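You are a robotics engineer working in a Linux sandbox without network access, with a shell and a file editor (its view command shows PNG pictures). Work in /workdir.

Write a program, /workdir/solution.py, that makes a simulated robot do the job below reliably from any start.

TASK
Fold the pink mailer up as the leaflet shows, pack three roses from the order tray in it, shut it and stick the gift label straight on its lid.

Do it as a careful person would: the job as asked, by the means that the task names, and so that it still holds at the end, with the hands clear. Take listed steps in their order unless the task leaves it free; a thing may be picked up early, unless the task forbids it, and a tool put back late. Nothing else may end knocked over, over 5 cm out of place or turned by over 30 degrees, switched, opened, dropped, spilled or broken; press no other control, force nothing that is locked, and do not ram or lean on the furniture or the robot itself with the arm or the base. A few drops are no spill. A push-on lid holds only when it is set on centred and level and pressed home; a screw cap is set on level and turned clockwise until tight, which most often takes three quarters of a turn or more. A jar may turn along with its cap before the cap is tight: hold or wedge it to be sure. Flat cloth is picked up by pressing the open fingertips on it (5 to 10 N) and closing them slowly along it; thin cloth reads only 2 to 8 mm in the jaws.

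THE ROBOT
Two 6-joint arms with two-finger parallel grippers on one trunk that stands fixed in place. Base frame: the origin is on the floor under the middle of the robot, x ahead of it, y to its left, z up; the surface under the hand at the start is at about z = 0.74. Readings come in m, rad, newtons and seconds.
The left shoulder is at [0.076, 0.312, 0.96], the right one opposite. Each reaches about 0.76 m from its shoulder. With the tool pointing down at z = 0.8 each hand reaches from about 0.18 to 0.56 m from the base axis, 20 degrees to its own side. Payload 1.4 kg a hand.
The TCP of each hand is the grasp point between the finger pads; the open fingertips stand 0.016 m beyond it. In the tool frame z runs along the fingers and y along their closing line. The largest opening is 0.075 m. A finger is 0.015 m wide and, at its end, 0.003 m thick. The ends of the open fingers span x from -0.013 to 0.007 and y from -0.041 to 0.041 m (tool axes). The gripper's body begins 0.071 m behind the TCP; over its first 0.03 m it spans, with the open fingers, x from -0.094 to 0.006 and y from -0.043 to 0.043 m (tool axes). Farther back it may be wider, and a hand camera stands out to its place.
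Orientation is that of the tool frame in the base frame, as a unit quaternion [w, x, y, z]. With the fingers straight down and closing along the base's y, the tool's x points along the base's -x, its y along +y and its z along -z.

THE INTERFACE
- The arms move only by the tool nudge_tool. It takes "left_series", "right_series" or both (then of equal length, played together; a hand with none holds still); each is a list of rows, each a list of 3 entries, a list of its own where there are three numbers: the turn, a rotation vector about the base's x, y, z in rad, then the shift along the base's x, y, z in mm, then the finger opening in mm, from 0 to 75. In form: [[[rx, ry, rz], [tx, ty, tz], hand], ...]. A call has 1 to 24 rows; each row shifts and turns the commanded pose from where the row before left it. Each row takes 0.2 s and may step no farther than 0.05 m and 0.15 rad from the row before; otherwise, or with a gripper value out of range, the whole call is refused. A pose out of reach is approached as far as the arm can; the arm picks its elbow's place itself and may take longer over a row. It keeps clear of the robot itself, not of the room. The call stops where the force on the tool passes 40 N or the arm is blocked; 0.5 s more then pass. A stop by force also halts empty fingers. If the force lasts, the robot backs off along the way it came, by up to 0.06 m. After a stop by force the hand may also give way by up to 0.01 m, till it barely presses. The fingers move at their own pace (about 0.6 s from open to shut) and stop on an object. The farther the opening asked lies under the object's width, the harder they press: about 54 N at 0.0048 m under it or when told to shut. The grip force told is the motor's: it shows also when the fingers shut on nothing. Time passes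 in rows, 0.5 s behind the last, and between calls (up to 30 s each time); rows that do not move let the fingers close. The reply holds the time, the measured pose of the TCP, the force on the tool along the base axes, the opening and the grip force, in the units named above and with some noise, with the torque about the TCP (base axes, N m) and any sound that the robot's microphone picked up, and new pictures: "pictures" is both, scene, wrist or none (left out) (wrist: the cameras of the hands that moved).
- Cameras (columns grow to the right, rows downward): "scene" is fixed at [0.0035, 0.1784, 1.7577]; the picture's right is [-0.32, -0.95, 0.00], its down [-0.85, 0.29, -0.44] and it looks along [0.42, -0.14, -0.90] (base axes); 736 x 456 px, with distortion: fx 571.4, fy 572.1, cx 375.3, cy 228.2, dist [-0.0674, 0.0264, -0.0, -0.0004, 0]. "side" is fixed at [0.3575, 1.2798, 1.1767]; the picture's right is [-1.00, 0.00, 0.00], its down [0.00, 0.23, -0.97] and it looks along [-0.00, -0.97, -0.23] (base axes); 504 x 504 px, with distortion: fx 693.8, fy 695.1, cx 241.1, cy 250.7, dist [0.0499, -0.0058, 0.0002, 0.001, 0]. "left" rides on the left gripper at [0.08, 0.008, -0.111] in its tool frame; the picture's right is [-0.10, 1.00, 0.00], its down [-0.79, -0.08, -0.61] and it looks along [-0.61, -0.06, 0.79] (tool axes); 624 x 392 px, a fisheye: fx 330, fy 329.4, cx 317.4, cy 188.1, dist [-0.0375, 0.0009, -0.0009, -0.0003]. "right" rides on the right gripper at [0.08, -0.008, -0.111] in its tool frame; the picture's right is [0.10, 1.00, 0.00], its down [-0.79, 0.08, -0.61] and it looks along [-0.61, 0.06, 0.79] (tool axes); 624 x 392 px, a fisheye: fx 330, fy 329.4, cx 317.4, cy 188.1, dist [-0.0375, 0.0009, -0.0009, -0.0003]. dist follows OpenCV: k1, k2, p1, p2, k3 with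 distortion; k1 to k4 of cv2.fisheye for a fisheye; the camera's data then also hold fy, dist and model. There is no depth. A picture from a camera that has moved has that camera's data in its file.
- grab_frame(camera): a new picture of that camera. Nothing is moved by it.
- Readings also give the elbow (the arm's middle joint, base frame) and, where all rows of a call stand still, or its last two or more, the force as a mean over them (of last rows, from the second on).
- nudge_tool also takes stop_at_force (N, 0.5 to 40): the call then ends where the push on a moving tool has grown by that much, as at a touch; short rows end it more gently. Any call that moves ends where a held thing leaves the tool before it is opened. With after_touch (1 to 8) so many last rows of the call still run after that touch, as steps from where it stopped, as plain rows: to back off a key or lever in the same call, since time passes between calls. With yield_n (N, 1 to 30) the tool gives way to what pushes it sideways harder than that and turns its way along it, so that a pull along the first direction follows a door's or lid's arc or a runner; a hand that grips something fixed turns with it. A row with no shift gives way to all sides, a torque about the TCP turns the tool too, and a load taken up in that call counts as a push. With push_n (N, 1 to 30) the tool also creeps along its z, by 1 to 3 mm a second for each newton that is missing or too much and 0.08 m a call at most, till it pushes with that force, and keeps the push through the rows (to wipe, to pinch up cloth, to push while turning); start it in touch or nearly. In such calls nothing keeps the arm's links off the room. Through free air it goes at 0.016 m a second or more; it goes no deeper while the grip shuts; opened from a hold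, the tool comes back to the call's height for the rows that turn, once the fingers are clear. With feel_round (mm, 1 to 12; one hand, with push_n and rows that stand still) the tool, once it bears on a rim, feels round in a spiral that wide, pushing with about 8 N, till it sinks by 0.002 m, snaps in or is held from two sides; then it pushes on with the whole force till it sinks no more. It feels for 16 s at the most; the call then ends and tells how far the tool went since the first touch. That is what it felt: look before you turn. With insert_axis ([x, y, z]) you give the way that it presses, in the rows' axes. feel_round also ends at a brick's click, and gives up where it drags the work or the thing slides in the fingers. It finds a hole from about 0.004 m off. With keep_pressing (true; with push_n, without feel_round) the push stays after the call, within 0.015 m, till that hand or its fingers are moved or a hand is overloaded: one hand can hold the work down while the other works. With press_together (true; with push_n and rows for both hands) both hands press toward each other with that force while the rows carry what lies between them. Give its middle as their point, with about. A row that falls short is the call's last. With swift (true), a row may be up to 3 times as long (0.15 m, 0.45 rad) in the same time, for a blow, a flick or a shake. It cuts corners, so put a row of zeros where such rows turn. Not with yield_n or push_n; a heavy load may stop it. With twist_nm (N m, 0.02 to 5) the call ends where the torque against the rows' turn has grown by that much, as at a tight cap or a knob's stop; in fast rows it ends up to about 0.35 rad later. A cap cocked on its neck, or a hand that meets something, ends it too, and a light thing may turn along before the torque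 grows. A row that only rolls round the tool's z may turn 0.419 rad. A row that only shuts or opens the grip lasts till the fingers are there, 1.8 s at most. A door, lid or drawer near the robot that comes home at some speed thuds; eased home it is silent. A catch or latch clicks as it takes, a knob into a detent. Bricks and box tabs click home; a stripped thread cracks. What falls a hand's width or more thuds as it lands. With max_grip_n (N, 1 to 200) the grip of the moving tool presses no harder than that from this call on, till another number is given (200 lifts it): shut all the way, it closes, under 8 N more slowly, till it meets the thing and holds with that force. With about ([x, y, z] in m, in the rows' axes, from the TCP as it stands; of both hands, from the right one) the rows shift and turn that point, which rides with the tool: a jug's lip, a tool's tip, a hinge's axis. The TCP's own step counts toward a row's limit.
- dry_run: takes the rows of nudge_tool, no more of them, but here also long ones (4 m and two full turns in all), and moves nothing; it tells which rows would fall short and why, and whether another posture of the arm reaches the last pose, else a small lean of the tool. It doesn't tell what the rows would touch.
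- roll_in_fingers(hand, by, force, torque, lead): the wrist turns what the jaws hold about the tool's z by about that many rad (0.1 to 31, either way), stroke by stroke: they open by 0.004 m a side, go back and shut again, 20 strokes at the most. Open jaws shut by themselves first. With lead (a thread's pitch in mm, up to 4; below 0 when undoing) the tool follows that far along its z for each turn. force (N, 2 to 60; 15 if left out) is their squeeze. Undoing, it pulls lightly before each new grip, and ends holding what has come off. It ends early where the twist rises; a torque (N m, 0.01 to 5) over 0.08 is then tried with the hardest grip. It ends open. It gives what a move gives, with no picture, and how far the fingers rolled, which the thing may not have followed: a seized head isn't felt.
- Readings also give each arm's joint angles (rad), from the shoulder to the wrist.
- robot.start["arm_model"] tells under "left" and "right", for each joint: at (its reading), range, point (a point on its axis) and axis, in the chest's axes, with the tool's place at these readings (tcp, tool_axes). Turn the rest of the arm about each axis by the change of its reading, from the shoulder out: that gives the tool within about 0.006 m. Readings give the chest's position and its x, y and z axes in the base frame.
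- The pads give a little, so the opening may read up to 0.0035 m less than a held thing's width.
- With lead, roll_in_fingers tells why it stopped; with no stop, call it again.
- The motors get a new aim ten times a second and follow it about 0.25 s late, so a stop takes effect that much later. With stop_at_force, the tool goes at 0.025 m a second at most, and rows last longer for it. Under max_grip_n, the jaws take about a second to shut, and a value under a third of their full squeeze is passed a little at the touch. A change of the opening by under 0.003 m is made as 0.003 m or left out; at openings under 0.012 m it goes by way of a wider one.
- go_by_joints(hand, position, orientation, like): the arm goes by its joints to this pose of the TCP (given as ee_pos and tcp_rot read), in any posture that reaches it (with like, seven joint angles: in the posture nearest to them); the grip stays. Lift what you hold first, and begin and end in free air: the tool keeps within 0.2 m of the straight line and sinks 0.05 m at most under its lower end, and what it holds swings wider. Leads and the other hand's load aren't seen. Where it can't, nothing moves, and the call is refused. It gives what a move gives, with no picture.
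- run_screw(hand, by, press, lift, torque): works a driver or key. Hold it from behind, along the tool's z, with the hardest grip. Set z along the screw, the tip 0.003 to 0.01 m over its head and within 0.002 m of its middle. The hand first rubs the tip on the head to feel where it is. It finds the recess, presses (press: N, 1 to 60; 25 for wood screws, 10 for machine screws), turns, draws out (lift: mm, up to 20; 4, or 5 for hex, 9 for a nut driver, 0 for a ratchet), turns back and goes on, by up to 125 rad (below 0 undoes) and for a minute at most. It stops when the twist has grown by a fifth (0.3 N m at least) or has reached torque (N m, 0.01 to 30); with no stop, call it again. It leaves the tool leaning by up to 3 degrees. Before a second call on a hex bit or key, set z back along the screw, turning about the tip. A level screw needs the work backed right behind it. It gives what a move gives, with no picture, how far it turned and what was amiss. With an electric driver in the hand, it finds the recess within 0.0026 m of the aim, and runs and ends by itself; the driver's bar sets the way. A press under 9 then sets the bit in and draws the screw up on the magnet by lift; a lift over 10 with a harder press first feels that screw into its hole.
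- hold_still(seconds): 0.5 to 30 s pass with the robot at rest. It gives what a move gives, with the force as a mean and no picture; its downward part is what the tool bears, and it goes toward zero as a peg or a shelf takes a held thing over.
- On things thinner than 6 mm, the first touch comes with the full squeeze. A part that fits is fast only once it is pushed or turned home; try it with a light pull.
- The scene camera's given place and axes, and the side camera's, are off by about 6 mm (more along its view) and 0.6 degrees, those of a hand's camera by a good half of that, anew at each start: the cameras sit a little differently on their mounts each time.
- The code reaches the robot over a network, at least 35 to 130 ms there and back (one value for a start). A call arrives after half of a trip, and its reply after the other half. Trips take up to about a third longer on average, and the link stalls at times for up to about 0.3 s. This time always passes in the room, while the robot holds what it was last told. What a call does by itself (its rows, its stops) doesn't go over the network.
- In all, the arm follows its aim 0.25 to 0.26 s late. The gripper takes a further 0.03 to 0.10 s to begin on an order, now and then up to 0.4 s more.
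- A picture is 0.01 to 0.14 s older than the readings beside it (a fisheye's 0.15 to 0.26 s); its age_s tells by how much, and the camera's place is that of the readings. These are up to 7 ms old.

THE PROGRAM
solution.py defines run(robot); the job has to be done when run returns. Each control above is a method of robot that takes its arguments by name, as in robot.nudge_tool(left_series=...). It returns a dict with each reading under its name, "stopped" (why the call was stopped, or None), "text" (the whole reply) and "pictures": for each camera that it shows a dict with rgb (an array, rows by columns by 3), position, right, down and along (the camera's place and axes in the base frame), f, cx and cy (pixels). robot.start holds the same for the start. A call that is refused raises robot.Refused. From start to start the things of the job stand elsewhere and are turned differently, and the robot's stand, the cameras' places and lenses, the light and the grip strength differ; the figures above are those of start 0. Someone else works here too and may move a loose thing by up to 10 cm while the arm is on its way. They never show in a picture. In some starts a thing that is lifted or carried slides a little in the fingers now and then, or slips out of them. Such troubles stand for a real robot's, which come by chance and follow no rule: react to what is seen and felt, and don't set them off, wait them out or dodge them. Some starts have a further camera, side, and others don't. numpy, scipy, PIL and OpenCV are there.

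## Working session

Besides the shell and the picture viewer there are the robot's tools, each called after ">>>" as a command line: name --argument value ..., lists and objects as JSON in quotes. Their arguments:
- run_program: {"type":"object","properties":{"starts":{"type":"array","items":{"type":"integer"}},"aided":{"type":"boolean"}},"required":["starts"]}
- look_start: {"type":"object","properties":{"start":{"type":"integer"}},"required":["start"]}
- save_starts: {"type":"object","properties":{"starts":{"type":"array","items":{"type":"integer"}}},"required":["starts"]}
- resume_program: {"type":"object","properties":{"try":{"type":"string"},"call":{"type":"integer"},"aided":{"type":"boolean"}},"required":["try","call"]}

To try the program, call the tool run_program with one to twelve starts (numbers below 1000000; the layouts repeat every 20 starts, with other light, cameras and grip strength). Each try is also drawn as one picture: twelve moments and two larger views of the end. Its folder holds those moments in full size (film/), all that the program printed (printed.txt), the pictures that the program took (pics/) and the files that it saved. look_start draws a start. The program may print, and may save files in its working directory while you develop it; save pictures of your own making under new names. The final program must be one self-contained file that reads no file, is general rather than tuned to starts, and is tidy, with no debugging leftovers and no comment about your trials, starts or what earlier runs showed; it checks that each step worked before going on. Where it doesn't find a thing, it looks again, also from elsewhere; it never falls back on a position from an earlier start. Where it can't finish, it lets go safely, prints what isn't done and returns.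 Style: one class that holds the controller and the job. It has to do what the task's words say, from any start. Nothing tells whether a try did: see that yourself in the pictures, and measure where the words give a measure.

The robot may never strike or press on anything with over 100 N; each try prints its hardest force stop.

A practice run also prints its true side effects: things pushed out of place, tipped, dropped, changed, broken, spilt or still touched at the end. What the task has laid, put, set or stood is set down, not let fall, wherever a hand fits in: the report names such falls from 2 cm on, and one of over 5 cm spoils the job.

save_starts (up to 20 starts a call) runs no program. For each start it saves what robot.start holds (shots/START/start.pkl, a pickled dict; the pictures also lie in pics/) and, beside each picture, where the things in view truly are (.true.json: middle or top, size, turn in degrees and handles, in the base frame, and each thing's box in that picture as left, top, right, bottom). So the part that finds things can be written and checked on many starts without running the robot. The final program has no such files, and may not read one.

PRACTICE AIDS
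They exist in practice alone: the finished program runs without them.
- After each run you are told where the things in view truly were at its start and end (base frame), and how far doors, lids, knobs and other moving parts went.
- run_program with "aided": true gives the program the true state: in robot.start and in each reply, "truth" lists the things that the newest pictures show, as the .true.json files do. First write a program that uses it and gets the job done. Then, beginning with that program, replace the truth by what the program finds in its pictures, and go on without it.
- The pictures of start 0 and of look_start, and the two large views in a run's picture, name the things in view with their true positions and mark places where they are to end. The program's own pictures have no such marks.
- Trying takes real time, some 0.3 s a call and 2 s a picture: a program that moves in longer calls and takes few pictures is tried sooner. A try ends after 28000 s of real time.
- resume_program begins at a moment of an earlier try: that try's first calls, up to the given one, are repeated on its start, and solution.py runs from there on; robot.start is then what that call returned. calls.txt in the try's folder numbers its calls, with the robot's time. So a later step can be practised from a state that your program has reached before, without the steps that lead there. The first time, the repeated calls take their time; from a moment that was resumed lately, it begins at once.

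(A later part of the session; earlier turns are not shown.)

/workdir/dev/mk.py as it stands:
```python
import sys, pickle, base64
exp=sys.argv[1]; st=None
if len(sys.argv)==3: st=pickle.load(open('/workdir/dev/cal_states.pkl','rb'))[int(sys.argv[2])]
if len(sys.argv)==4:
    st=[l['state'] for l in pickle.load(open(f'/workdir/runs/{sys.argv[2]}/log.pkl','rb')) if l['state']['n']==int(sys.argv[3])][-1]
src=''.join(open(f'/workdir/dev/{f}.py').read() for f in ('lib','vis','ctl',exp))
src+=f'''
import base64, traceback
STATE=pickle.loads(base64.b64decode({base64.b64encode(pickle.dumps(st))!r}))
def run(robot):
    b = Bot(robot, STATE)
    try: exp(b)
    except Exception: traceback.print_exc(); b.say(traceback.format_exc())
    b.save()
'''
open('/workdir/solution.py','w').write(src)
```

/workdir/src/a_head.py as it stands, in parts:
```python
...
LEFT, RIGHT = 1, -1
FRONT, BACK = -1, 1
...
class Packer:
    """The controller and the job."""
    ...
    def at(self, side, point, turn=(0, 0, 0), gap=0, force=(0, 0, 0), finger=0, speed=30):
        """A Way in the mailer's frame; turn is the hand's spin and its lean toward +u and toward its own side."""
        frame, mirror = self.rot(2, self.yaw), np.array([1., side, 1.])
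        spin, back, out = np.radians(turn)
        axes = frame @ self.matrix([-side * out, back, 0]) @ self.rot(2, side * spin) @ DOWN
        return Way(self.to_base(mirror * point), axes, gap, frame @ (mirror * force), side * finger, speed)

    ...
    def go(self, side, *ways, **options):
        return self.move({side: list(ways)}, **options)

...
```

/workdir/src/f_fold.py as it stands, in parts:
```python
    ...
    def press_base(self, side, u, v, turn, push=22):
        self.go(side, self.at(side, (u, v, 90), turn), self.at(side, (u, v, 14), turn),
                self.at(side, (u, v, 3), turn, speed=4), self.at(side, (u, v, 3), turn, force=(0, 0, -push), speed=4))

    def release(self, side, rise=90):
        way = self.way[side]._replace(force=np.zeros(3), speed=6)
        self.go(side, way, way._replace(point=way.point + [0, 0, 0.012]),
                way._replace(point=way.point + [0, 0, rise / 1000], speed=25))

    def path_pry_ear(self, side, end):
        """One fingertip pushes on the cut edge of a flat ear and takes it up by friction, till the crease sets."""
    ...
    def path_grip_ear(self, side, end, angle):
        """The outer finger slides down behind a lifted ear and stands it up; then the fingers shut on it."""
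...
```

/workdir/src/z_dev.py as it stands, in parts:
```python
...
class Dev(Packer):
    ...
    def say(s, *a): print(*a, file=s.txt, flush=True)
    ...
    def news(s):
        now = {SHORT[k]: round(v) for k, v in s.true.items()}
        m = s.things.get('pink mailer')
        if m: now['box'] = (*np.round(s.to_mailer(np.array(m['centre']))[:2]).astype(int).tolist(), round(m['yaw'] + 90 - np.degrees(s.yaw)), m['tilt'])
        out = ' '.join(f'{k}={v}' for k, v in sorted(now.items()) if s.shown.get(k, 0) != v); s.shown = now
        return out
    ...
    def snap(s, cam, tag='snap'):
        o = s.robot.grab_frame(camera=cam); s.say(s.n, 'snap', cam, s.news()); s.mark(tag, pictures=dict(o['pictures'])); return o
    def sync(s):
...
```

```bash
cd /workdir && ls && ls src exp dev && cat src/a_head.py
```

```text
dev
exp
lg
mk.py
mo
pics
runs
shots
solution.py
src
start0
tmp
dev:
cal_states.pkl
calib.py
ctl.py
e1.py
e2.py
e3.py
e4.py
e5.py
jerr.py
lib.py
lib0.py
mk.py
mont.py
vis.py

exp:
x1.py
x2.py

src:
a_head.py
f_fold.py
z_dev.py
"""Folds the pink mailer, packs three roses in it, shuts it and sticks the gift label on its lid.

Poses of the robot are in metres in the base frame. Places on the mailer are in millimetres in its own frame:
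u toward the lid, v to the left, z up from the table. Angles of creases and of the hands are in degrees.
A hand's side is +1 (left) or -1 (right); its moves are written for the left hand and mirrored for the right.
"""
from collections import namedtuple
from itertools import product

import cv2
import numpy as np
from scipy.optimize import least_squares
from scipy.spatial.transform import Rotation

LEFT, RIGHT = 1, -1
FRONT, BACK = -1, 1
NAME = {LEFT: 'left', RIGHT: 'right'}
TABLE = 0.74

# The arm: joint ranges, motor stiffness, give behind the encoders, and the tool and camera on the wrist.
DOWN = np.diag([-1., 1., -1.])
TOOL = np.array([0.044, 0., 0.1663])
JOINT_LOW = np.array([-2.5, -1.535, 0.45, -1.535, -1.535, -2.059])
JOINT_HIGH = np.array([2.5, 2.059, 3.054, 1.535, 1.535, 2.059])
STIFFNESS = np.array([80., 80., 80., 10., 10., 10.])
GIVE = np.array([.0005, .0006, .0006, .004, .005, .004])
# Errors of the readings (usual value, spread): joint offsets, camera mount, sag, backlash, gains, stand.
ERROR = np.r_[np.zeros(18), -3.8e-3, -1.8e-3, -.7e-3, -1.2e-3, -1e-3, -1.4e-3, np.zeros(5), -.005, np.zeros(5)]
ERROR_SPREAD = np.r_[.01, .02, .02, .04, .025, .025, [.003] * 3, [.005] * 3, 1e-5, .002, .002, .01, .02, 1e-5,
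                     [.001] * 6, [.004] * 6, [.007] * 3, .02, .02]

# The mailer's panels: the panel it hangs on, the way it points when flat, and its crease's distance that way.
CREASES = {('wall', FRONT): ('base', (-1, 0), 54.), ('wall', BACK): ('base', (1, 0), 54.),
           'lid': (('wall', BACK), (1, 0), 111.3), 'tuck': ('lid', (1, 0), 215.5)}
for _side in (LEFT, RIGHT):
    CREASES.update({('ear', FRONT, _side): (('wall', FRONT), (0, _side), 85.),
                    ('ear', BACK, _side): (('wall', BACK), (0, _side), 85.),
                    ('outer', _side): ('base', (0, _side), 88.3),
                    ('top', _side): (('outer', _side), (0, _side), 145.3),
                    ('inner', _side): (('top', _side), (0, _side), 152.1),
                    ('wing', _side): ('lid', (0, _side), 76.4)})

# A point of a hand's path: where the fingertip is, the tool's axes, the opening, the force that it exerts,
# which fingertip is meant (+1 or -1 along the tool's y, 0 for their middle), and the mm per row on the way there.
Way = namedtuple('Way', 'point axes gap force finger speed')


class Packer:
    """The controller and the job."""

    class Failed(Exception):
        """A step could not be done."""

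    def __init__(self, robot):
        self.robot = robot
        self.reply = robot.start
        self.error = {side: ERROR.copy() for side in NAME}
        self.droop = {side: np.zeros(6) for side in NAME}
        self.command, self.aim, self.heading, self.way, self.opening = {}, {}, {}, {}, {}
        for side in NAME:
            self.opening[side] = self.gap(side)
            self.resync(side)
        self.origin, self.yaw = np.array([0., 0., TABLE]), 0.
        self.fold = dict.fromkeys(CREASES, 0.)
        self.springback = 19.

    # ------------------------------------------------------------------ kinematics

    @staticmethod
    def rot(axis, angle):
        """Rotation by angle (rad) about the axis of that index."""
        c, s = np.cos(angle), np.sin(angle)
        return np.array([[[1, 0, 0], [0, c, -s], [0, s, c]], [[c, 0, s], [0, 1, 0], [-s, 0, c]],
                         [[c, -s, 0], [s, c, 0], [0, 0, 1]]][axis])

    @staticmethod
    def matrix(vector):
        return cv2.Rodrigues(np.array(vector, float))[0]

    @staticmethod
    def vector(matrix):
        return Rotation.from_matrix(matrix).as_rotvec()

    @staticmethod
    def shoulder(side):
        return np.array([0.06, 0.3 * side, 0.96])

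    def chain(self, side, q):
        """The TCP, the tool's axes, and each joint's axis and a point on it."""
        turn = self.rot(2, q[0])
        pitch = turn @ self.rot(1, q[1] + q[2] + q[3] - np.pi)
        upper = self.shoulder(side) + turn @ [0.02, 0, 0]
        elbow = upper + turn @ self.rot(1, q[1]) @ [0, 0, 0.264]
        fore = elbow + turn @ self.rot(1, q[1] + q[2] - np.pi / 2) @ [0.245, 0, 0.06]
        wrist = fore - 0.074 * pitch[:, 2]
        axes = pitch @ self.rot(0, q[4]) @ self.rot(2, q[5]) @ DOWN
        return (wrist + axes @ TOOL, axes, np.array([[0, 0, 1], *[turn[:, 1]] * 3, pitch[:, 0], -axes[:, 2]]),
                np.array([self.shoulder(side), upper, elbow, fore, wrist, wrist]))

    def solve(self, side, tcp, axes):
        """Joint angles for poses of the TCP (any leading dimensions); a stretched elbow where out of reach."""
        wrist = tcp - axes @ TOOL - self.shoulder(side)
        turn = np.arctan2(wrist[..., 1], wrist[..., 0])
        c, s = np.cos(turn)[..., None], np.sin(turn)[..., None]
        m = axes @ DOWN
        ahead, across = c * m[..., 0, :] + s * m[..., 1, :], c * m[..., 1, :] - s * m[..., 0, :]
        pitch = np.arctan2(ahead[..., 2], m[..., 2, 2])
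        x = np.hypot(wrist[..., 0], wrist[..., 1]) - 0.02 + 0.074 * np.sin(pitch)
        z = wrist[..., 2] + 0.074 * np.cos(pitch)
        upper, fore = 0.264, np.hypot(0.245, 0.06)
        bend = np.arccos(np.clip((x * x + z * z - upper ** 2 - fore ** 2) / (2 * upper * fore), -1, 1))
        lift = np.arctan2(x, z) - np.arctan2(fore * np.sin(bend), upper + fore * np.cos(bend))
        elbow = bend + np.arctan2(0.06, 0.245)
        return np.stack([turn, lift, elbow, pitch + np.pi - lift - elbow, -np.arcsin(np.clip(across[..., 2], -1, 1)),
                         np.arctan2(across[..., 0], across[..., 1])], -1)

    def jacobian(self, side, q):
        tcp, _, axis, point = self.chain(side, q)
        return np.hstack([np.cross(axis, tcp - point), axis]).T

    def weight(self, side, q):
        """Torque of the arm's weight about each joint."""
        _, axes, axis, p = self.chain(side, q)
        middle = np.array([p[0], (p[1] + p[2]) / 2, (p[2] + p[3]) / 2, 0.2 * p[3] + 0.8 * p[4], p[4],
                           p[4] + axes @ [0.01, 0, 0.08]])
        mass = np.array([0, 1.47, 0.98, 0.47, 0.4, 0.6])[:, None]
        lever = np.cumsum((mass * middle)[::-1], 0)[::-1] - np.cumsum(mass[::-1], 0)[::-1] * p
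        return 9.81 * (axis[:, 1] * lever[:, 0] - axis[:, 0] * lever[:, 1])

    def friction(self, side, q):
        """How far each moving joint trails its command."""
        return np.array([.005, .012 + .0008 * abs(self.weight(side, q)[1]), .0145, .01, .01, .009])

    def true_tool(self, side, q, heading, error):
        """Where the tool truly is at these readings."""
        q = (q + error[:6] + error[12:18] * self.weight(side, q) + error[18:24] * heading
             + error[24:30] * (q - [0, .7, 1.3, 1.1, 0, 0]))
        tcp, axes = self.chain(side, q)[:2]
        tilt = self.rot(0, error[33]) @ self.rot(1, error[34])
        return tilt @ (tcp - self.shoulder(side)) + self.shoulder(side) + error[30:33], tilt @ axes

    def true_camera(self, side, q, heading, error):
        tcp, axes = self.true_tool(side, q, heading, error)
        mount = self.rot(2, np.pi / 2 + 0.0982 * side) @ self.rot(0, -0.6593)
        return tcp + axes @ (error[6:9] + [0.08, 0.008 * side, -0.1107]), axes @ self.matrix(error[9:12]) @ mount

    def joints_for(self, side, tcp, axes, heading):
        """The readings at which the tool truly has this pose."""
        ask, ask_axes = tcp, axes
        for _ in range(3):
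            got, got_axes = self.true_tool(side, self.solve(side, ask, ask_axes), heading, self.error[side])
            ask, ask_axes = ask + tcp - got, axes @ got_axes.T @ ask_axes
        return self.solve(side, ask, ask_axes)

    # ------------------------------------------------------------------ readings

    def joints(self, side):
        r = self.reply[NAME[side] + '_joint angles']
        return np.array([-side * r[0], r[1], r[3], r[4], side * (r[5] - np.pi / 2), side * r[6]])

    def gap(self, side):
        return self.reply[NAME[side] + '_finger_gap'] * 1000

    def strain(self, side):
        """The joint angles less what the load bends them by, and where each joint stands in its play."""
        q = self.joints(side)
        lag = self.solve(side, *self.command[side]) - q - self.droop[side]
        friction = 1.2 * self.friction(side, q)
        heading = np.clip(lag / friction, -1, 1)
        return q - (lag - heading * friction) * STIFFNESS * GIVE, heading

    def tool(self, side):
        return self.true_tool(side, *self.strain(side), self.error[side])

    def tip(self, side):
        """Where the working fingertip is, in the mailer's frame."""
        tcp, axes = self.tool(side)
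        return self.to_mailer(tcp + axes @ [0, self.way[side].finger * self.gap(side) / 2000, 0.016])

    def to_base(self, point):
        return self.origin + np.asarray(point, float) @ self.rot(2, self.yaw).T / 1000

    def to_mailer(self, point):
        return (point - self.origin) @ self.rot(2, self.yaw) * 1000

    # ------------------------------------------------------------------ motion

    def at(self, side, point, turn=(0, 0, 0), gap=0, force=(0, 0, 0), finger=0, speed=30):
        """A Way in the mailer's frame; turn is the hand's spin and its lean toward +u and toward its own side."""
        frame, mirror = self.rot(2, self.yaw), np.array([1., side, 1.])
        spin, back, out = np.radians(turn)
        axes = frame @ self.matrix([-side * out, back, 0]) @ self.rot(2, side * spin) @ DOWN
        return Way(self.to_base(mirror * point), axes, gap, frame @ (mirror * force), side * finger, speed)

    def resync(self, side):
        """Takes the measured pose as the commanded one, as the robot does at the start and after a stop."""
        q = self.joints(side)
        self.command[side] = (np.array(self.reply[NAME[side] + '_ee_pos']), self.chain(side, q)[1])
        self.aim[side], self.heading[side] = q, np.zeros(6)
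        self.restart_path(side)

    def restart_path(self, side):
        tcp, axes = self.true_tool(side, self.aim[side], self.heading[side], self.error[side])
        self.way[side] = Way(tcp + 0.016 * axes[:, 2], axes, self.opening[side], np.zeros(3), 0, 30)

    def between(self, a, b, share):
        point, gap, force, finger = (x + (y - x) * share for x, y in
                                     ((a.point, b.point), (a.gap, b.gap), (a.force, b.force), (a.finger, b.finger)))
        return Way(point, self.matrix(self.vector(b.axes @ a.axes.T) * share) @ a.axes, gap, force, finger, b.speed)

    def row_count(self, a, b):
        turn = np.linalg.norm(self.vector(b.axes @ a.axes.T))
        return int(np.ceil(max(np.linalg.norm(b.point - a.point) * 1000 / b.speed, turn / min(0.13, 0.015 * b.speed),
                               np.linalg.norm(b.force - a.force) / 3, 0.1)))

    def sample(self, paths):
        """Cuts the hands' paths into rows that are played together, easing into the last point."""
        steps, last = [], dict(self.way)
        legs = max(map(len, paths.values()))
        for k in range(legs):
            goal = {side: path[min(k, len(path) - 1)] for side, path in paths.items()}
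            count = max(self.row_count(last[side], goal[side]) for side in paths)
            shares = np.arange(1., count + 1)
            if k == legs - 1 and count > 1 and max(way.speed for way in goal.values()) > 8:
                shares = np.r_[shares[:-1], count - 0.45, count - 0.15, count]
            steps += [{side: self.between(last[side], goal[side], share / count) for side in paths}
                      for share in shares]
            last = goal
        return steps

    def drive(self, side, way, state, final):
        """The command that puts the soft arm on this Way: led by the joints' friction and by the force asked."""
        aim, heading, _, opening, _ = state
        if abs(way.gap - opening) >= 3 and (way.gap >= 12 or way.gap == 0 or final):
            opening = way.gap
        arm = way.axes @ [0, way.finger * way.gap / 2000, 0.016]
        q = self.joints_for(side, way.point - arm, way.axes, heading)
        new_heading = np.clip(heading + (q - aim) / 0.002, -1, 1)
        q = q - self.error[side][18:24] * (new_heading - heading)
        torque = self.jacobian(side, q).T @ np.r_[way.force, np.cross(arm, way.force)]
        lead = self.droop[side] + new_heading * self.friction(side, q) + torque * (1 / STIFFNESS + GIVE)
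        command = self.chain(side, np.clip(q + lead, JOINT_LOW + 0.01, JOINT_HIGH - 0.01))[:2]
        return q, new_heading, command, opening, way

    def rows_for(self, steps):
        """The rows of nudge_tool for these steps, with the step's number and the hands' state after each row."""
        state = {side: (self.aim[side], self.heading[side], self.command[side], self.opening[side], self.way[side])
                 for side in steps[0]}
        rows = []
        for number, step in enumerate(steps):
            new = {side: self.drive(side, way, state[side], way.gap == steps[-1][side].gap)
                   for side, way in step.items()}
            shift = {side: new[side][2][0] - state[side][2][0] for side in step}
            turn = {side: self.vector(new[side][2][1] @ state[side][2][1].T) for side in step}
            parts = int(np.ceil(max(max(np.linalg.norm(shift[side]) / 0.049, np.linalg.norm(turn[side]) / 0.148, 0.1)
                                    for side in step)))
            for share in np.arange(1, parts + 1) / parts:
                row, after = {}, {}
                for side in step:
                    tcp, axes = state[side][2]
                    command = (tcp + shift[side] * share, self.matrix(turn[side] * share) @ axes)
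                    row[side] = [(turn[side] / parts).tolist(), (shift[side] * 1000 / parts).tolist(),
                                 float(np.clip(new[side][3], 0, 75))]
                    after[side] = (*new[side][:2], command, *new[side][3:])
                rows.append((row, number, after))
            state = new
        return rows

    def move(self, paths, hold=0, **options):
        """Plays the paths ({side: Ways}) together. Tells whether they ran to their ends."""
        steps = self.sample(paths)
        rows = self.rows_for(steps + steps[-1:] * hold)
        for first in range(0, len(rows), 24):
            batch = rows[first:first + 24]
            self.reply = self.robot.nudge_tool(
                **{NAME[side] + '_series': [row[side] for row, _, _ in batch] for side in paths}, **options)
            for side, state in batch[-1][2].items():
                self.aim[side], self.heading[side], self.command[side], self.opening[side], self.way[side] = state
            if self.reply['stopped'] or 'out of reach' in self.reply['text']:
                for side in paths:
                    self.resync(side)
                return False
        return True

    def go(self, side, *ways, **options):
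        return self.move({side: list(ways)}, **options)

    # ------------------------------------------------------------------ the mailer's shape

    def frame(self, panel, fold):
        """Rotation and shift that take a panel from the flat blank to its place at these crease angles."""
        if panel == 'base':
            return np.eye(3), np.zeros(3)
        parent, (u, v), distance = CREASES[panel]
        turn = self.matrix(np.radians(fold[panel]) * np.array([v, -u, 0]))
        pivot = np.array([u * distance, v * distance, 1.5])
        outer_turn, outer_shift = self.frame(parent, fold)
        return outer_turn @ turn, outer_turn @ (pivot - turn @ pivot) + outer_shift

    def spot(self, panel, point, changed=None):
        """Where a point of the flat blank is, with some creases at other angles than now."""
        turn, shift = self.frame(panel, {**self.fold, **(changed or {})})
        return np.asarray(point, float) @ turn.T + shift
```

```bash
cd /workdir && cat src/f_fold.py src/z_dev.py mk.py lg mo exp/x2.py
```

```text
    # ------------------------------------------------------------------ folding

    @staticmethod
    def unit(degrees):
        return np.cos(np.radians(degrees)), np.sin(np.radians(degrees))

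    def press_base(self, side, u, v, turn, push=22):
        self.go(side, self.at(side, (u, v, 90), turn), self.at(side, (u, v, 14), turn),
                self.at(side, (u, v, 3), turn, speed=4), self.at(side, (u, v, 3), turn, force=(0, 0, -push), speed=4))

    def release(self, side, rise=90):
        way = self.way[side]._replace(force=np.zeros(3), speed=6)
        self.go(side, way, way._replace(point=way.point + [0, 0, 0.012]),
                way._replace(point=way.point + [0, 0, rise / 1000], speed=25))

    def path_pry_ear(self, side, end):
        """One fingertip pushes on the cut edge of a flat ear and takes it up by friction, till the crease sets."""
        turn, u = (0, 0, 10), 78 * end

        def edge(angle, push, lift, radius=49.5):
            c, s = self.unit(angle)
            return self.at(side, (u, 85 + radius * c, radius * s), turn, 50,
                           (0, -push * c - lift * s, lift * c - push * s), 1, 4)
        return [self.at(side, (u, 142, 70), turn, 50, finger=1), self.at(side, (u, 142, 12), turn, 50, finger=1),
                edge(0, 0, -2, 57), *(edge(0, push, -2) for push in (1, 2, 3.5, 5, 6.5, 8, 8)),
                *(edge(angle, 8, min(2.7, angle / 7)) for angle in range(5, 60, 5)), edge(48, 2, 1),
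                self.at(side, (u, 140, 35), turn, 50, finger=1, speed=8)]

    def path_grip_ear(self, side, end, angle):
        """The outer finger slides down behind a lifted ear and stands it up; then the fingers shut on it."""
        def pad(angle, out, depth, gap=40, push=2.5, off=0.):
            (c, s), (co, so) = self.unit(angle), self.unit(out)
            return self.at(side, (86 * end - 5, 85 + 49.5 * c + 1.5 * s - depth * so + off, 49.5 * s - depth * co),
                           (0, 0, out), gap, (0, -push * s, push * c), 1, 5)
        depth = min(20, 49.5 * self.unit(angle)[1] - 1)
        return [pad(angle, 25, depth, push=0, off=8), pad(angle, 25, depth, push=0),
                *(pad(angle + (66 - angle) * t, 25 - 5 * t, depth + (28 - depth) * t) for t in (.25, .5, .75, 1)),
                pad(70, 20, 28, 26, 1), pad(70, 20, 28, 14, 1), pad(70, 20, 28, 0, 1, -1.5)]

    def swung(self, way, end, angle):
        """This Way, turned along with the front or back wall."""
        frame = self.rot(2, self.yaw)
        turn, pivot = frame @ self.rot(1, -end * np.radians(angle)) @ frame.T, self.to_base((54 * end, 0, 1.5))
        return way._replace(point=pivot + turn @ (way.point - pivot), axes=turn @ way.axes, force=turn @ way.force)

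    def raked(self, way, angle):
        """This Way, leaning farther toward +u about the fingers' closing line."""
        return way._replace(axes=way.axes @ self.rot(1, np.radians(angle)))


import pickle, base64, traceback, time
np.set_printoptions(precision=3, suppress=True, linewidth=200)
TN = {'front wall': ('wall', FRONT), 'back wall': ('wall', BACK), 'lid': 'lid'}
for _s, _n in NAME.items():
    TN.update({_n + ' front ear': ('ear', FRONT, _s), _n + ' back ear': ('ear', BACK, _s), _n + ' outer wall': ('outer', _s), _n + ' wall top': ('top', _s), _n + ' inner wall': ('inner', _s), _n + ' lid wing': ('wing', _s)})
SHORT = {v: ''.join(w[0] for w in k.split()) for k, v in TN.items()}; SHORT['tuck'] = 'tk'
class Spy:
    def __init__(s, robot, dev): s.__dict__.update(r=robot, d=dev)
    def __getattr__(s, name):
        f = getattr(s.r, name)
        if name in ('start', 'Refused'): return f
        def call(**kw):
            o = f(**kw); s.d.n += 1; s.d.note(o)
            if name != 'dry_run':
                extra = [l for l in o['text'].split('\n') if not l.startswith(('t:', 'left_', 'right_', 'chest', 'left joints', 'right joints'))]
                if extra and name != 'grab_frame': s.d.say('   !!', str(extra)[:300])
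            return o
        return call
class Dev(Packer):
    def __init__(s, robot, state):
        s.txt = open('log.txt', 'w'); s.n = 0; s.log = []; s.true = {}; s.shown = {}; s.things = {}
        super().__init__(robot); s.robot = Spy(robot, s)
        if state: s.__dict__.update(state)
        s.note(robot.start)
    def say(s, *a): print(*a, file=s.txt, flush=True)
    def note(s, o):
        roses = []
        for t in o.get('truth') or []:
            s.things[t['name']] = t
            if t['name'] == 'rose': roses.append(t)
            if 'now' in t and t['name'].startswith('pink mailer '): s.true[TN.get(t['name'][12:], 'tuck')] = t['now']
        if roses: s.things['roses'] = roses
        if o.get('truth'): s.last_truth = o['truth']
    def news(s):
        now = {SHORT[k]: round(v) for k, v in s.true.items()}
        m = s.things.get('pink mailer')
        if m: now['box'] = (*np.round(s.to_mailer(np.array(m['centre']))[:2]).astype(int).tolist(), round(m['yaw'] + 90 - np.degrees(s.yaw)), m['tilt'])
        out = ' '.join(f'{k}={v}' for k, v in sorted(now.items()) if s.shown.get(k, 0) != v); s.shown = now
        return out
    def state(s): return pickle.loads(pickle.dumps({k: ({a: tuple(b) for a, b in v.items()} if k == 'way' else v) for k, v in s.__dict__.items() if k not in ('robot', 'reply', 'log', 'txt')}))
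    def mark(s, tag, **kw): s.log.append(dict(tag=tag, n=s.n, state=s.state(), reply={k: v for k, v in s.reply.items() if k != 'pictures'}, **kw))
    def move(s, paths, hold=0, tag='', **options):
        ok = super().move(paths, hold, **options); t = s.news()
        for h, p in paths.items():
            tip = s.tip(h); r = lambda x: np.round(x).astype(int).tolist()
            s.say(f"{s.n} {tag} {NAME[h][0]} {r(tip)} d={r(tip - s.to_mailer(p[-1].point))} F={r(np.array(s.reply[NAME[h] + '_contact_force']) @ s.rot(2, s.yaw))} g={s.gap(h):.1f} {t}".replace(', ', ',')); t = ''
        s.mark(tag); return ok
    def snap(s, cam, tag='snap'):
        o = s.robot.grab_frame(camera=cam); s.say(s.n, 'snap', cam, s.news()); s.mark(tag, pictures=dict(o['pictures'])); return o
    def sync(s):
        T = {t['name']: t for t in s.last_truth}; m = T.get('pink mailer') or s.things['pink mailer']
        K = {'front wall': (-54, 0), 'back wall': (54, 0), 'left outer wall': (0, 88.3), 'right outer wall': (0, -88.3)}
        a = [(0, 0)]; b = [m['centre'][:2]]
        for k, v in K.items():
            if 'pink mailer ' + k in T: a.append(v); b.append(T['pink mailer ' + k]['pivot'][:2])
        a = np.array(a) / 1000 @ [1, 1j]; b = np.array(b) @ [1, 1j]
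        y = np.angle(np.sum((b - b.mean()) * np.conj(a - a.mean())) + 0.003 * np.exp(1j * np.radians(m['yaw'] + 90)))
        c = b.mean() - a.mean() * np.exp(1j * y)
        s.origin, s.yaw = np.array([c.real, c.imag, 0.74]), y; s.fold.update(s.true)
def run(robot):
    st = pickle.loads(base64.b64decode(STATE))
    if st and 'way' in st: st['way'] = {k: Way(*v) for k, v in st['way'].items()}
    b = Exp(robot, st)
    if st and 'way' not in st:
        for h in NAME: b.restart_path(h)
    try: b.exp()
    except Exception: b.say(traceback.format_exc())
    pickle.dump(b.log, open('log.pkl', 'wb'))
"""mk.py EXP [START | RUN CALL]"""
import sys, pickle, base64, glob
def source(): return ''.join(open(f).read() for f in sorted(glob.glob('/workdir/src/[a-y]_*.py')))
if __name__ == '__main__':
    st = None
    if len(sys.argv) == 3:
        c = pickle.load(open('/workdir/dev/cal_states.pkl', 'rb'))[int(sys.argv[2])]
        st = dict(error={1: c['err']['left'], -1: c['err']['right']}, droop={1: c['bias']['left'], -1: c['bias']['right']})
    if len(sys.argv) == 4:
        st = [l['state'] for l in pickle.load(open(glob.glob(f'/workdir/runs/{sys.argv[2]}*')[0] + '/log.pkl', 'rb')) if l['n'] == int(sys.argv[3])][-1]
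    src = source() + open('/workdir/src/z_dev.py').read() + open(f'/workdir/exp/{sys.argv[1]}.py').read() + f'\nSTATE = {base64.b64encode(pickle.dumps(st))!r}\n'
    compile(src, 'solution.py', 'exec'); open('/workdir/solution.py', 'w').write(src)
#!/bin/bash
d=/workdir/runs/$(ls /workdir/runs | tail -1); echo $d; cut -c1-330 $d/log.txt
#!/bin/bash
# mo CAM N : montage of the last N pictures of a camera of the last run
d=/workdir/runs/$(ls /workdir/runs | tail -1); python3 /workdir/dev/mont.py /workdir/tmp/a.png $(ls $d/pics/*$1.png | tail -$2)
cs = Packer.unit
class Exp(Dev):
    def exp(s):
        s.sync(); h = LEFT; w = FRONT; K = ('ear', w, h)
        s.press_base(RIGHT, -30, 40, (0, 0, 33), 25)
        P = s.path_pry_ear(h, w); s.go(h, *P[:2]); s.snap('left'); s.go(h, *P[2:], tag='pry')
        P = s.path_grip_ear(h, w, s.true[K]); s.go(h, *P[:6], tag='stand')
        s.go(h, P[2], s.at(h, (-80, 135, 70), (0, 0, 20), 40, finger=1), tag='off')
        def p(a, f, r=36, speed=5):
            c, n = cs(a); return s.at(h, (-80, 85 + r * c + 4 * n, 1.5 + r * n - 2 * c), (0, 0, np.clip(110 - a, 10, 40)), 0, (0, -f * n, f * c), 0, speed)
        for a1, hold in ((90, 0), (90, 20), (120, 0), (150, 0), (180, 0), (180, 10)):
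            a0 = s.true[K]
            s.go(h, p(a0 - 18, 0, 70, 20), p(a0 - 18, 0), *[p(a, 3 + a / 60) for a in np.linspace(a0 + 10, a1, 8)], tag='fold%d' % a1)
            if a1 == 180: s.go(h, p(180, 15), tag='hard')
            if hold: s.reply = s.robot.hold_still(seconds=hold); s.say('held', hold, s.news())
            s.go(h, *[p(a1 - d, 0) for d in (25, 50, 75, 100) if a1 - d > 30], tag='free')
            s.go(h, s.at(h, (-80, 135, 75), (0, 0, 20)), tag='off')
            s.reply = s.robot.hold_still(seconds=8); s.say('later', s.news())
        s.reply = s.robot.hold_still(seconds=30); s.say('later', s.news())
```

View /workdir/start0/pics/000_scene.png

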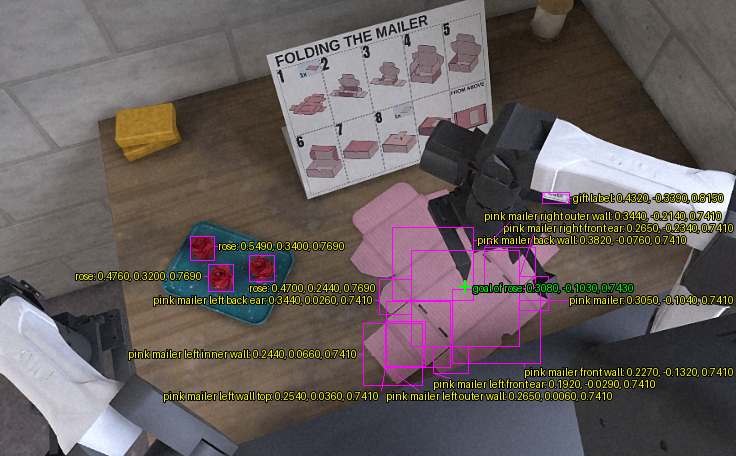

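```bash
cd /workdir && cat > exp/x2.py <<'EOF'
cs = Packer.unit
class Exp(Dev):
    def exp(s):
        s.sync(); h = LEFT; w = FRONT; K = ('ear', w, h)
        s.press_base(RIGHT, -30, 40, (0, 0, 33), 25)
        P = s.path_pry_ear(h, w); s.go(h, *P[:2]); s.snap('left'); s.go(h, *P[2:], tag='pry')
        P = s.path_grip_ear(h, w, s.true[K]); s.go(h, *P[:6], tag='stand')
        s.go(h, P[2], s.at(h, (-80, 140, 70), (0, 0, 20), 40, finger=1), tag='off')
        s.release(RIGHT, 15); s.press_base(RIGHT, -30, -40, (0, 0, 33), 25)
        T = (0, 0, 15)
        def p(a, f, r=33, speed=5):
            c, n = cs(a); return s.at(h, (-80, 85 + r * c + 3 * n, 1.5 + r * n - 1.5 * c), T, 0, (0, -f * n, f * c), 0, speed)
        for a1, hold in ((90, 0), (90, 20), (120, 0), (120, 0), (150, 0), (180, 0), (180, 10)):
            s.go(h, s.at(h, (-80, 135, 70), T), s.at(h, (-80, 130, 25), T), s.at(h, (-80, 95, 30), T, speed=5), *[p(a, 3 + a / 40) for a in np.linspace(90, a1, 6)], tag='fold%d' % a1)
            if a1 == 180: s.go(h, p(180, 18), tag='hard')
            if hold: s.reply = s.robot.hold_still(seconds=hold); s.say('held', hold, s.news())
            s.go(h, *[p(a, 0) for a in np.linspace(a1, 90, 4)], s.at(h, (-80, 135, 30), T), tag='free')
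            s.reply = s.robot.hold_still(seconds=6); s.say('later', s.news())
        s.reply = s.robot.hold_still(seconds=30); s.say('later', s.news())
        s.say(s.things)
EOF
python3 mk.py x2 5
```

```text
(no output)
```

>>> run_program --starts '[5]' --aided true

```text
start 5: the program ran to its end; ended at 205 s after 37 calls; force stops 0; side effects: gift mailer is still touched; picture: runs/019_start5/film.png
truly, at the start (base frame, m): pink mailer middle [0.375, -0.074, 0.741], turned -93.0 degrees; rose middle [0.431, 0.299, 0.769], turned -173.0 degrees; pink mailer inside top [0.379, -0.075, 0.743], turned -93.0 degrees; rose middle [0.396, 0.232, 0.769], turned 117.0 degrees; rose middle [0.507, 0.288, 0.769], turned -103.0 degrees; gift label middle [0.42, -0.405, 0.815], turned -66.0 degrees; pink mailer front wall middle [0.293, -0.07, 0.741], turned to -0.0 degrees (shut 90.0, open 0.0); pink mailer right front ear middle [0.288, -0.178, 0.741], turned to -0.0 degrees (shut 90.0, open 0.0); pink mailer right outer wall middle [0.369, -0.191, 0.741], turned to 0.0 degrees (shut 90.0, open 0.0); pink mailer right wall top middle [0.367, -0.223, 0.741], turned to -0.0 degrees (shut 90.0, open 0.0); pink mailer right inner wall middle [0.365, -0.254, 0.741], turned to -0.0 degrees (shut 90.0, open 0.0); pink mailer back wall middle [0.458, -0.079, 0.741], turned to -0.0 degrees (shut 90.0, open 0.0); pink mailer right back ear middle [0.45, -0.187, 0.741], turned to 0.0 degrees (shut 90.0, open 0.0); pink mailer left front ear middle [0.3, 0.038, 0.741], turned to -0.0 degrees (shut 90.0, open 0.0); pink mailer left outer wall middle [0.381, 0.043, 0.741], turned to 0.0 degrees (shut 90.0, open 0.0); pink mailer left wall top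 middle [0.383, 0.074, 0.741], turned to -0.0 degrees (shut 90.0, open 0.0)
truly, at the end (base frame, m): pink mailer middle [0.375, -0.074, 0.741], turned -93.0 degrees; rose middle [0.431, 0.299, 0.769], turned -173.0 degrees; pink mailer inside top [0.379, -0.074, 0.743], turned -93.0 degrees; rose middle [0.396, 0.232, 0.769], turned 117.0 degrees; rose middle [0.507, 0.288, 0.769], turned -103.0 degrees; gift label middle [0.42, -0.405, 0.815], turned -66.0 degrees; pink mailer front wall middle [0.293, -0.07, 0.741], turned to 0.0 degrees (shut 90.0, open 0.0); pink mailer left front ear middle [0.298, 0.009, 0.765], turned to 103.7 degrees (shut 90.0, open 0.0); pink mailer left outer wall middle [0.381, 0.043, 0.741], turned to 0.0 degrees (shut 90.0, open 0.0); pink mailer left wall top middle [0.383, 0.075, 0.742], turned to -0.0 degrees (shut 90.0, open 0.0); pink mailer left inner wall middle [0.385, 0.106, 0.742], turned to -0.0 degrees (shut 90.0, open 0.0); pink mailer back wall middle [0.458, -0.079, 0.742], turned to -0.0 degrees (shut 90.0, open 0.0); pink mailer left back ear middle [0.462, 0.03, 0.741], turned to 0.0 degrees (shut 90.0, open 0.0); pink mailer right front ear middle [0.288, -0.178, 0.742], turned to 0.0 degrees (shut 90.0, open 0.0); pink mailer right outer wall middle [0.369, -0.191, 0.742], turned to 0.0 degrees (shut 90.0, open 0.0); pink mailer right back ear middle [0.45, -0.187, 0.742], turned to -0.0 degrees (shut 90.0, open 0.0)
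truly, parts that move: pink mailer front wall turns from 90 (shut) to 0 (open) degrees: -0 at the start, -0 to 0.6 on the way, 0 at the end; pink mailer right front ear turns from 90 (shut) to 0 (open) degrees: -0 at the start, -0 to -0 on the way, 0 at the end; pink mailer right outer wall turns from 90 (shut) to 0 (open) degrees: 0 at the start, 0 to 0 on the way, 0 at the end; pink mailer right wall top turns from 90 (shut) to 0 (open) degrees: -0 at the start, -0 to -0 on the way, -0 at the end; pink mailer right inner wall turns from 90 (shut) to 0 (open) degrees: -0 at the start, -0 to -0 on the way, -0 at the end; pink mailer back wall turns from 90 (shut) to 0 (open) degrees: -0 at the start, -0 to -0 on the way, -0 at the end; pink mailer right back ear turns from 90 (shut) to 0 (open) degrees: 0 at the start, 0 to 0 on the way, -0 at the end; pink mailer left front ear turns from 90 (shut) to 0 (open) degrees: -0 at the start, -0 to 172 on the way, 103.7 at the end
```

```bash
cd /workdir && ./lg
```

```text
/workdir/runs/019_start5
1  r [-32,-41,2] d=[-2,-1,-1] F=[-1,0,27] g=0.0 box=(0,0,0,0)
2  l [-82,146,12] d=[-4,4,0] F=[0,0,2] g=52.0 
3 snap left 
5 pry l [-83,141,33] d=[-5,1,-2] F=[3,-3,-1] g=52.0 lfe=24
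6 stand l [-88,92,24] d=[3,-5,5] F=[-3,4,1] g=40.1 lfe=76
7 off l [-82,141,69] d=[-2,1,-1] F=[-1,-1,-3] g=39.9 lfe=36
8  r [-28,-38,17] d=[2,2,-1] F=[0,0,-2] g=0.0 
9  r [-34,38,0] d=[-4,-2,-3] F=[0,-1,27] g=0.0 
10 fold90 l [-78,66,43] d=[2,-22,9] F=[-2,2,1] g=0.0 lfe=116
11 free l [-85,137,28] d=[-5,2,-2] F=[2,-3,-2] g=0.0 lfe=60
later 
13 fold90 l [-74,68,44] d=[6,-20,9] F=[-3,2,2] g=0.0 fw=1 lfe=114
held 20 
15 free l [-86,138,28] d=[-6,3,-2] F=[3,-2,-2] g=0.0 fw=0 lfe=66
later 
17 fold120 l [-77,53,35] d=[3,-18,4] F=[-2,4,2] g=0.0 lfe=135
18 free l [-86,138,28] d=[-6,3,-2] F=[3,-3,-1] g=0.0 lfe=72
later 
20 fold120 l [-77,52,35] d=[3,-19,4] F=[-2,3,1] g=0.0 lfe=136
21 free l [-84,137,28] d=[-4,2,-2] F=[2,-2,-2] g=0.0 lfe=75
later 
23 fold150 l [-81,51,14] d=[-1,-7,-5] F=[-2,3,2] g=0.0 lfe=160
24 free l [-85,138,28] d=[-5,3,-2] F=[3,-1,-1] g=0.0 lfe=86
later 
27 fold180 l [-84,53,5] d=[-4,1,2] F=[-2,4,11] g=0.0 lfe=172
28 hard l [-84,52,5] d=[-4,0,2] F=[1,1,20] g=0.0 
29 free l [-85,137,29] d=[-5,2,-1] F=[3,-3,-1] g=0.0 lfe=100
later 
32 fold180 l [-82,50,6] d=[-2,-2,3] F=[-1,2,9] g=0.0 lfe=172
33 hard l [-82,49,6] d=[-2,-3,3] F=[0,3,21] g=0.0 
held 10 
35 free l [-86,137,29] d=[-6,2,-1] F=[2,-2,0] g=0.0 lfe=104
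later 
later 
{'pink mailer': {'name': 'pink mailer', 'centre': [0.375, -0.074, 0.741], 'size': [0.176, 0.108, 0.003], 'yaw': -93.0, 'tilt': 0, 'foot_top_z': [0.74, 0.743]}, 'rose': {'name': 'rose', 'centre': [0.507, 0.288, 0.769], 'size': [0.045, 0.045, 0.05], 'yaw': -103.0, 'tilt': 0, 'foot_top_z': [0.744, 0.794]}, 'pink mailer inside': {'n
```

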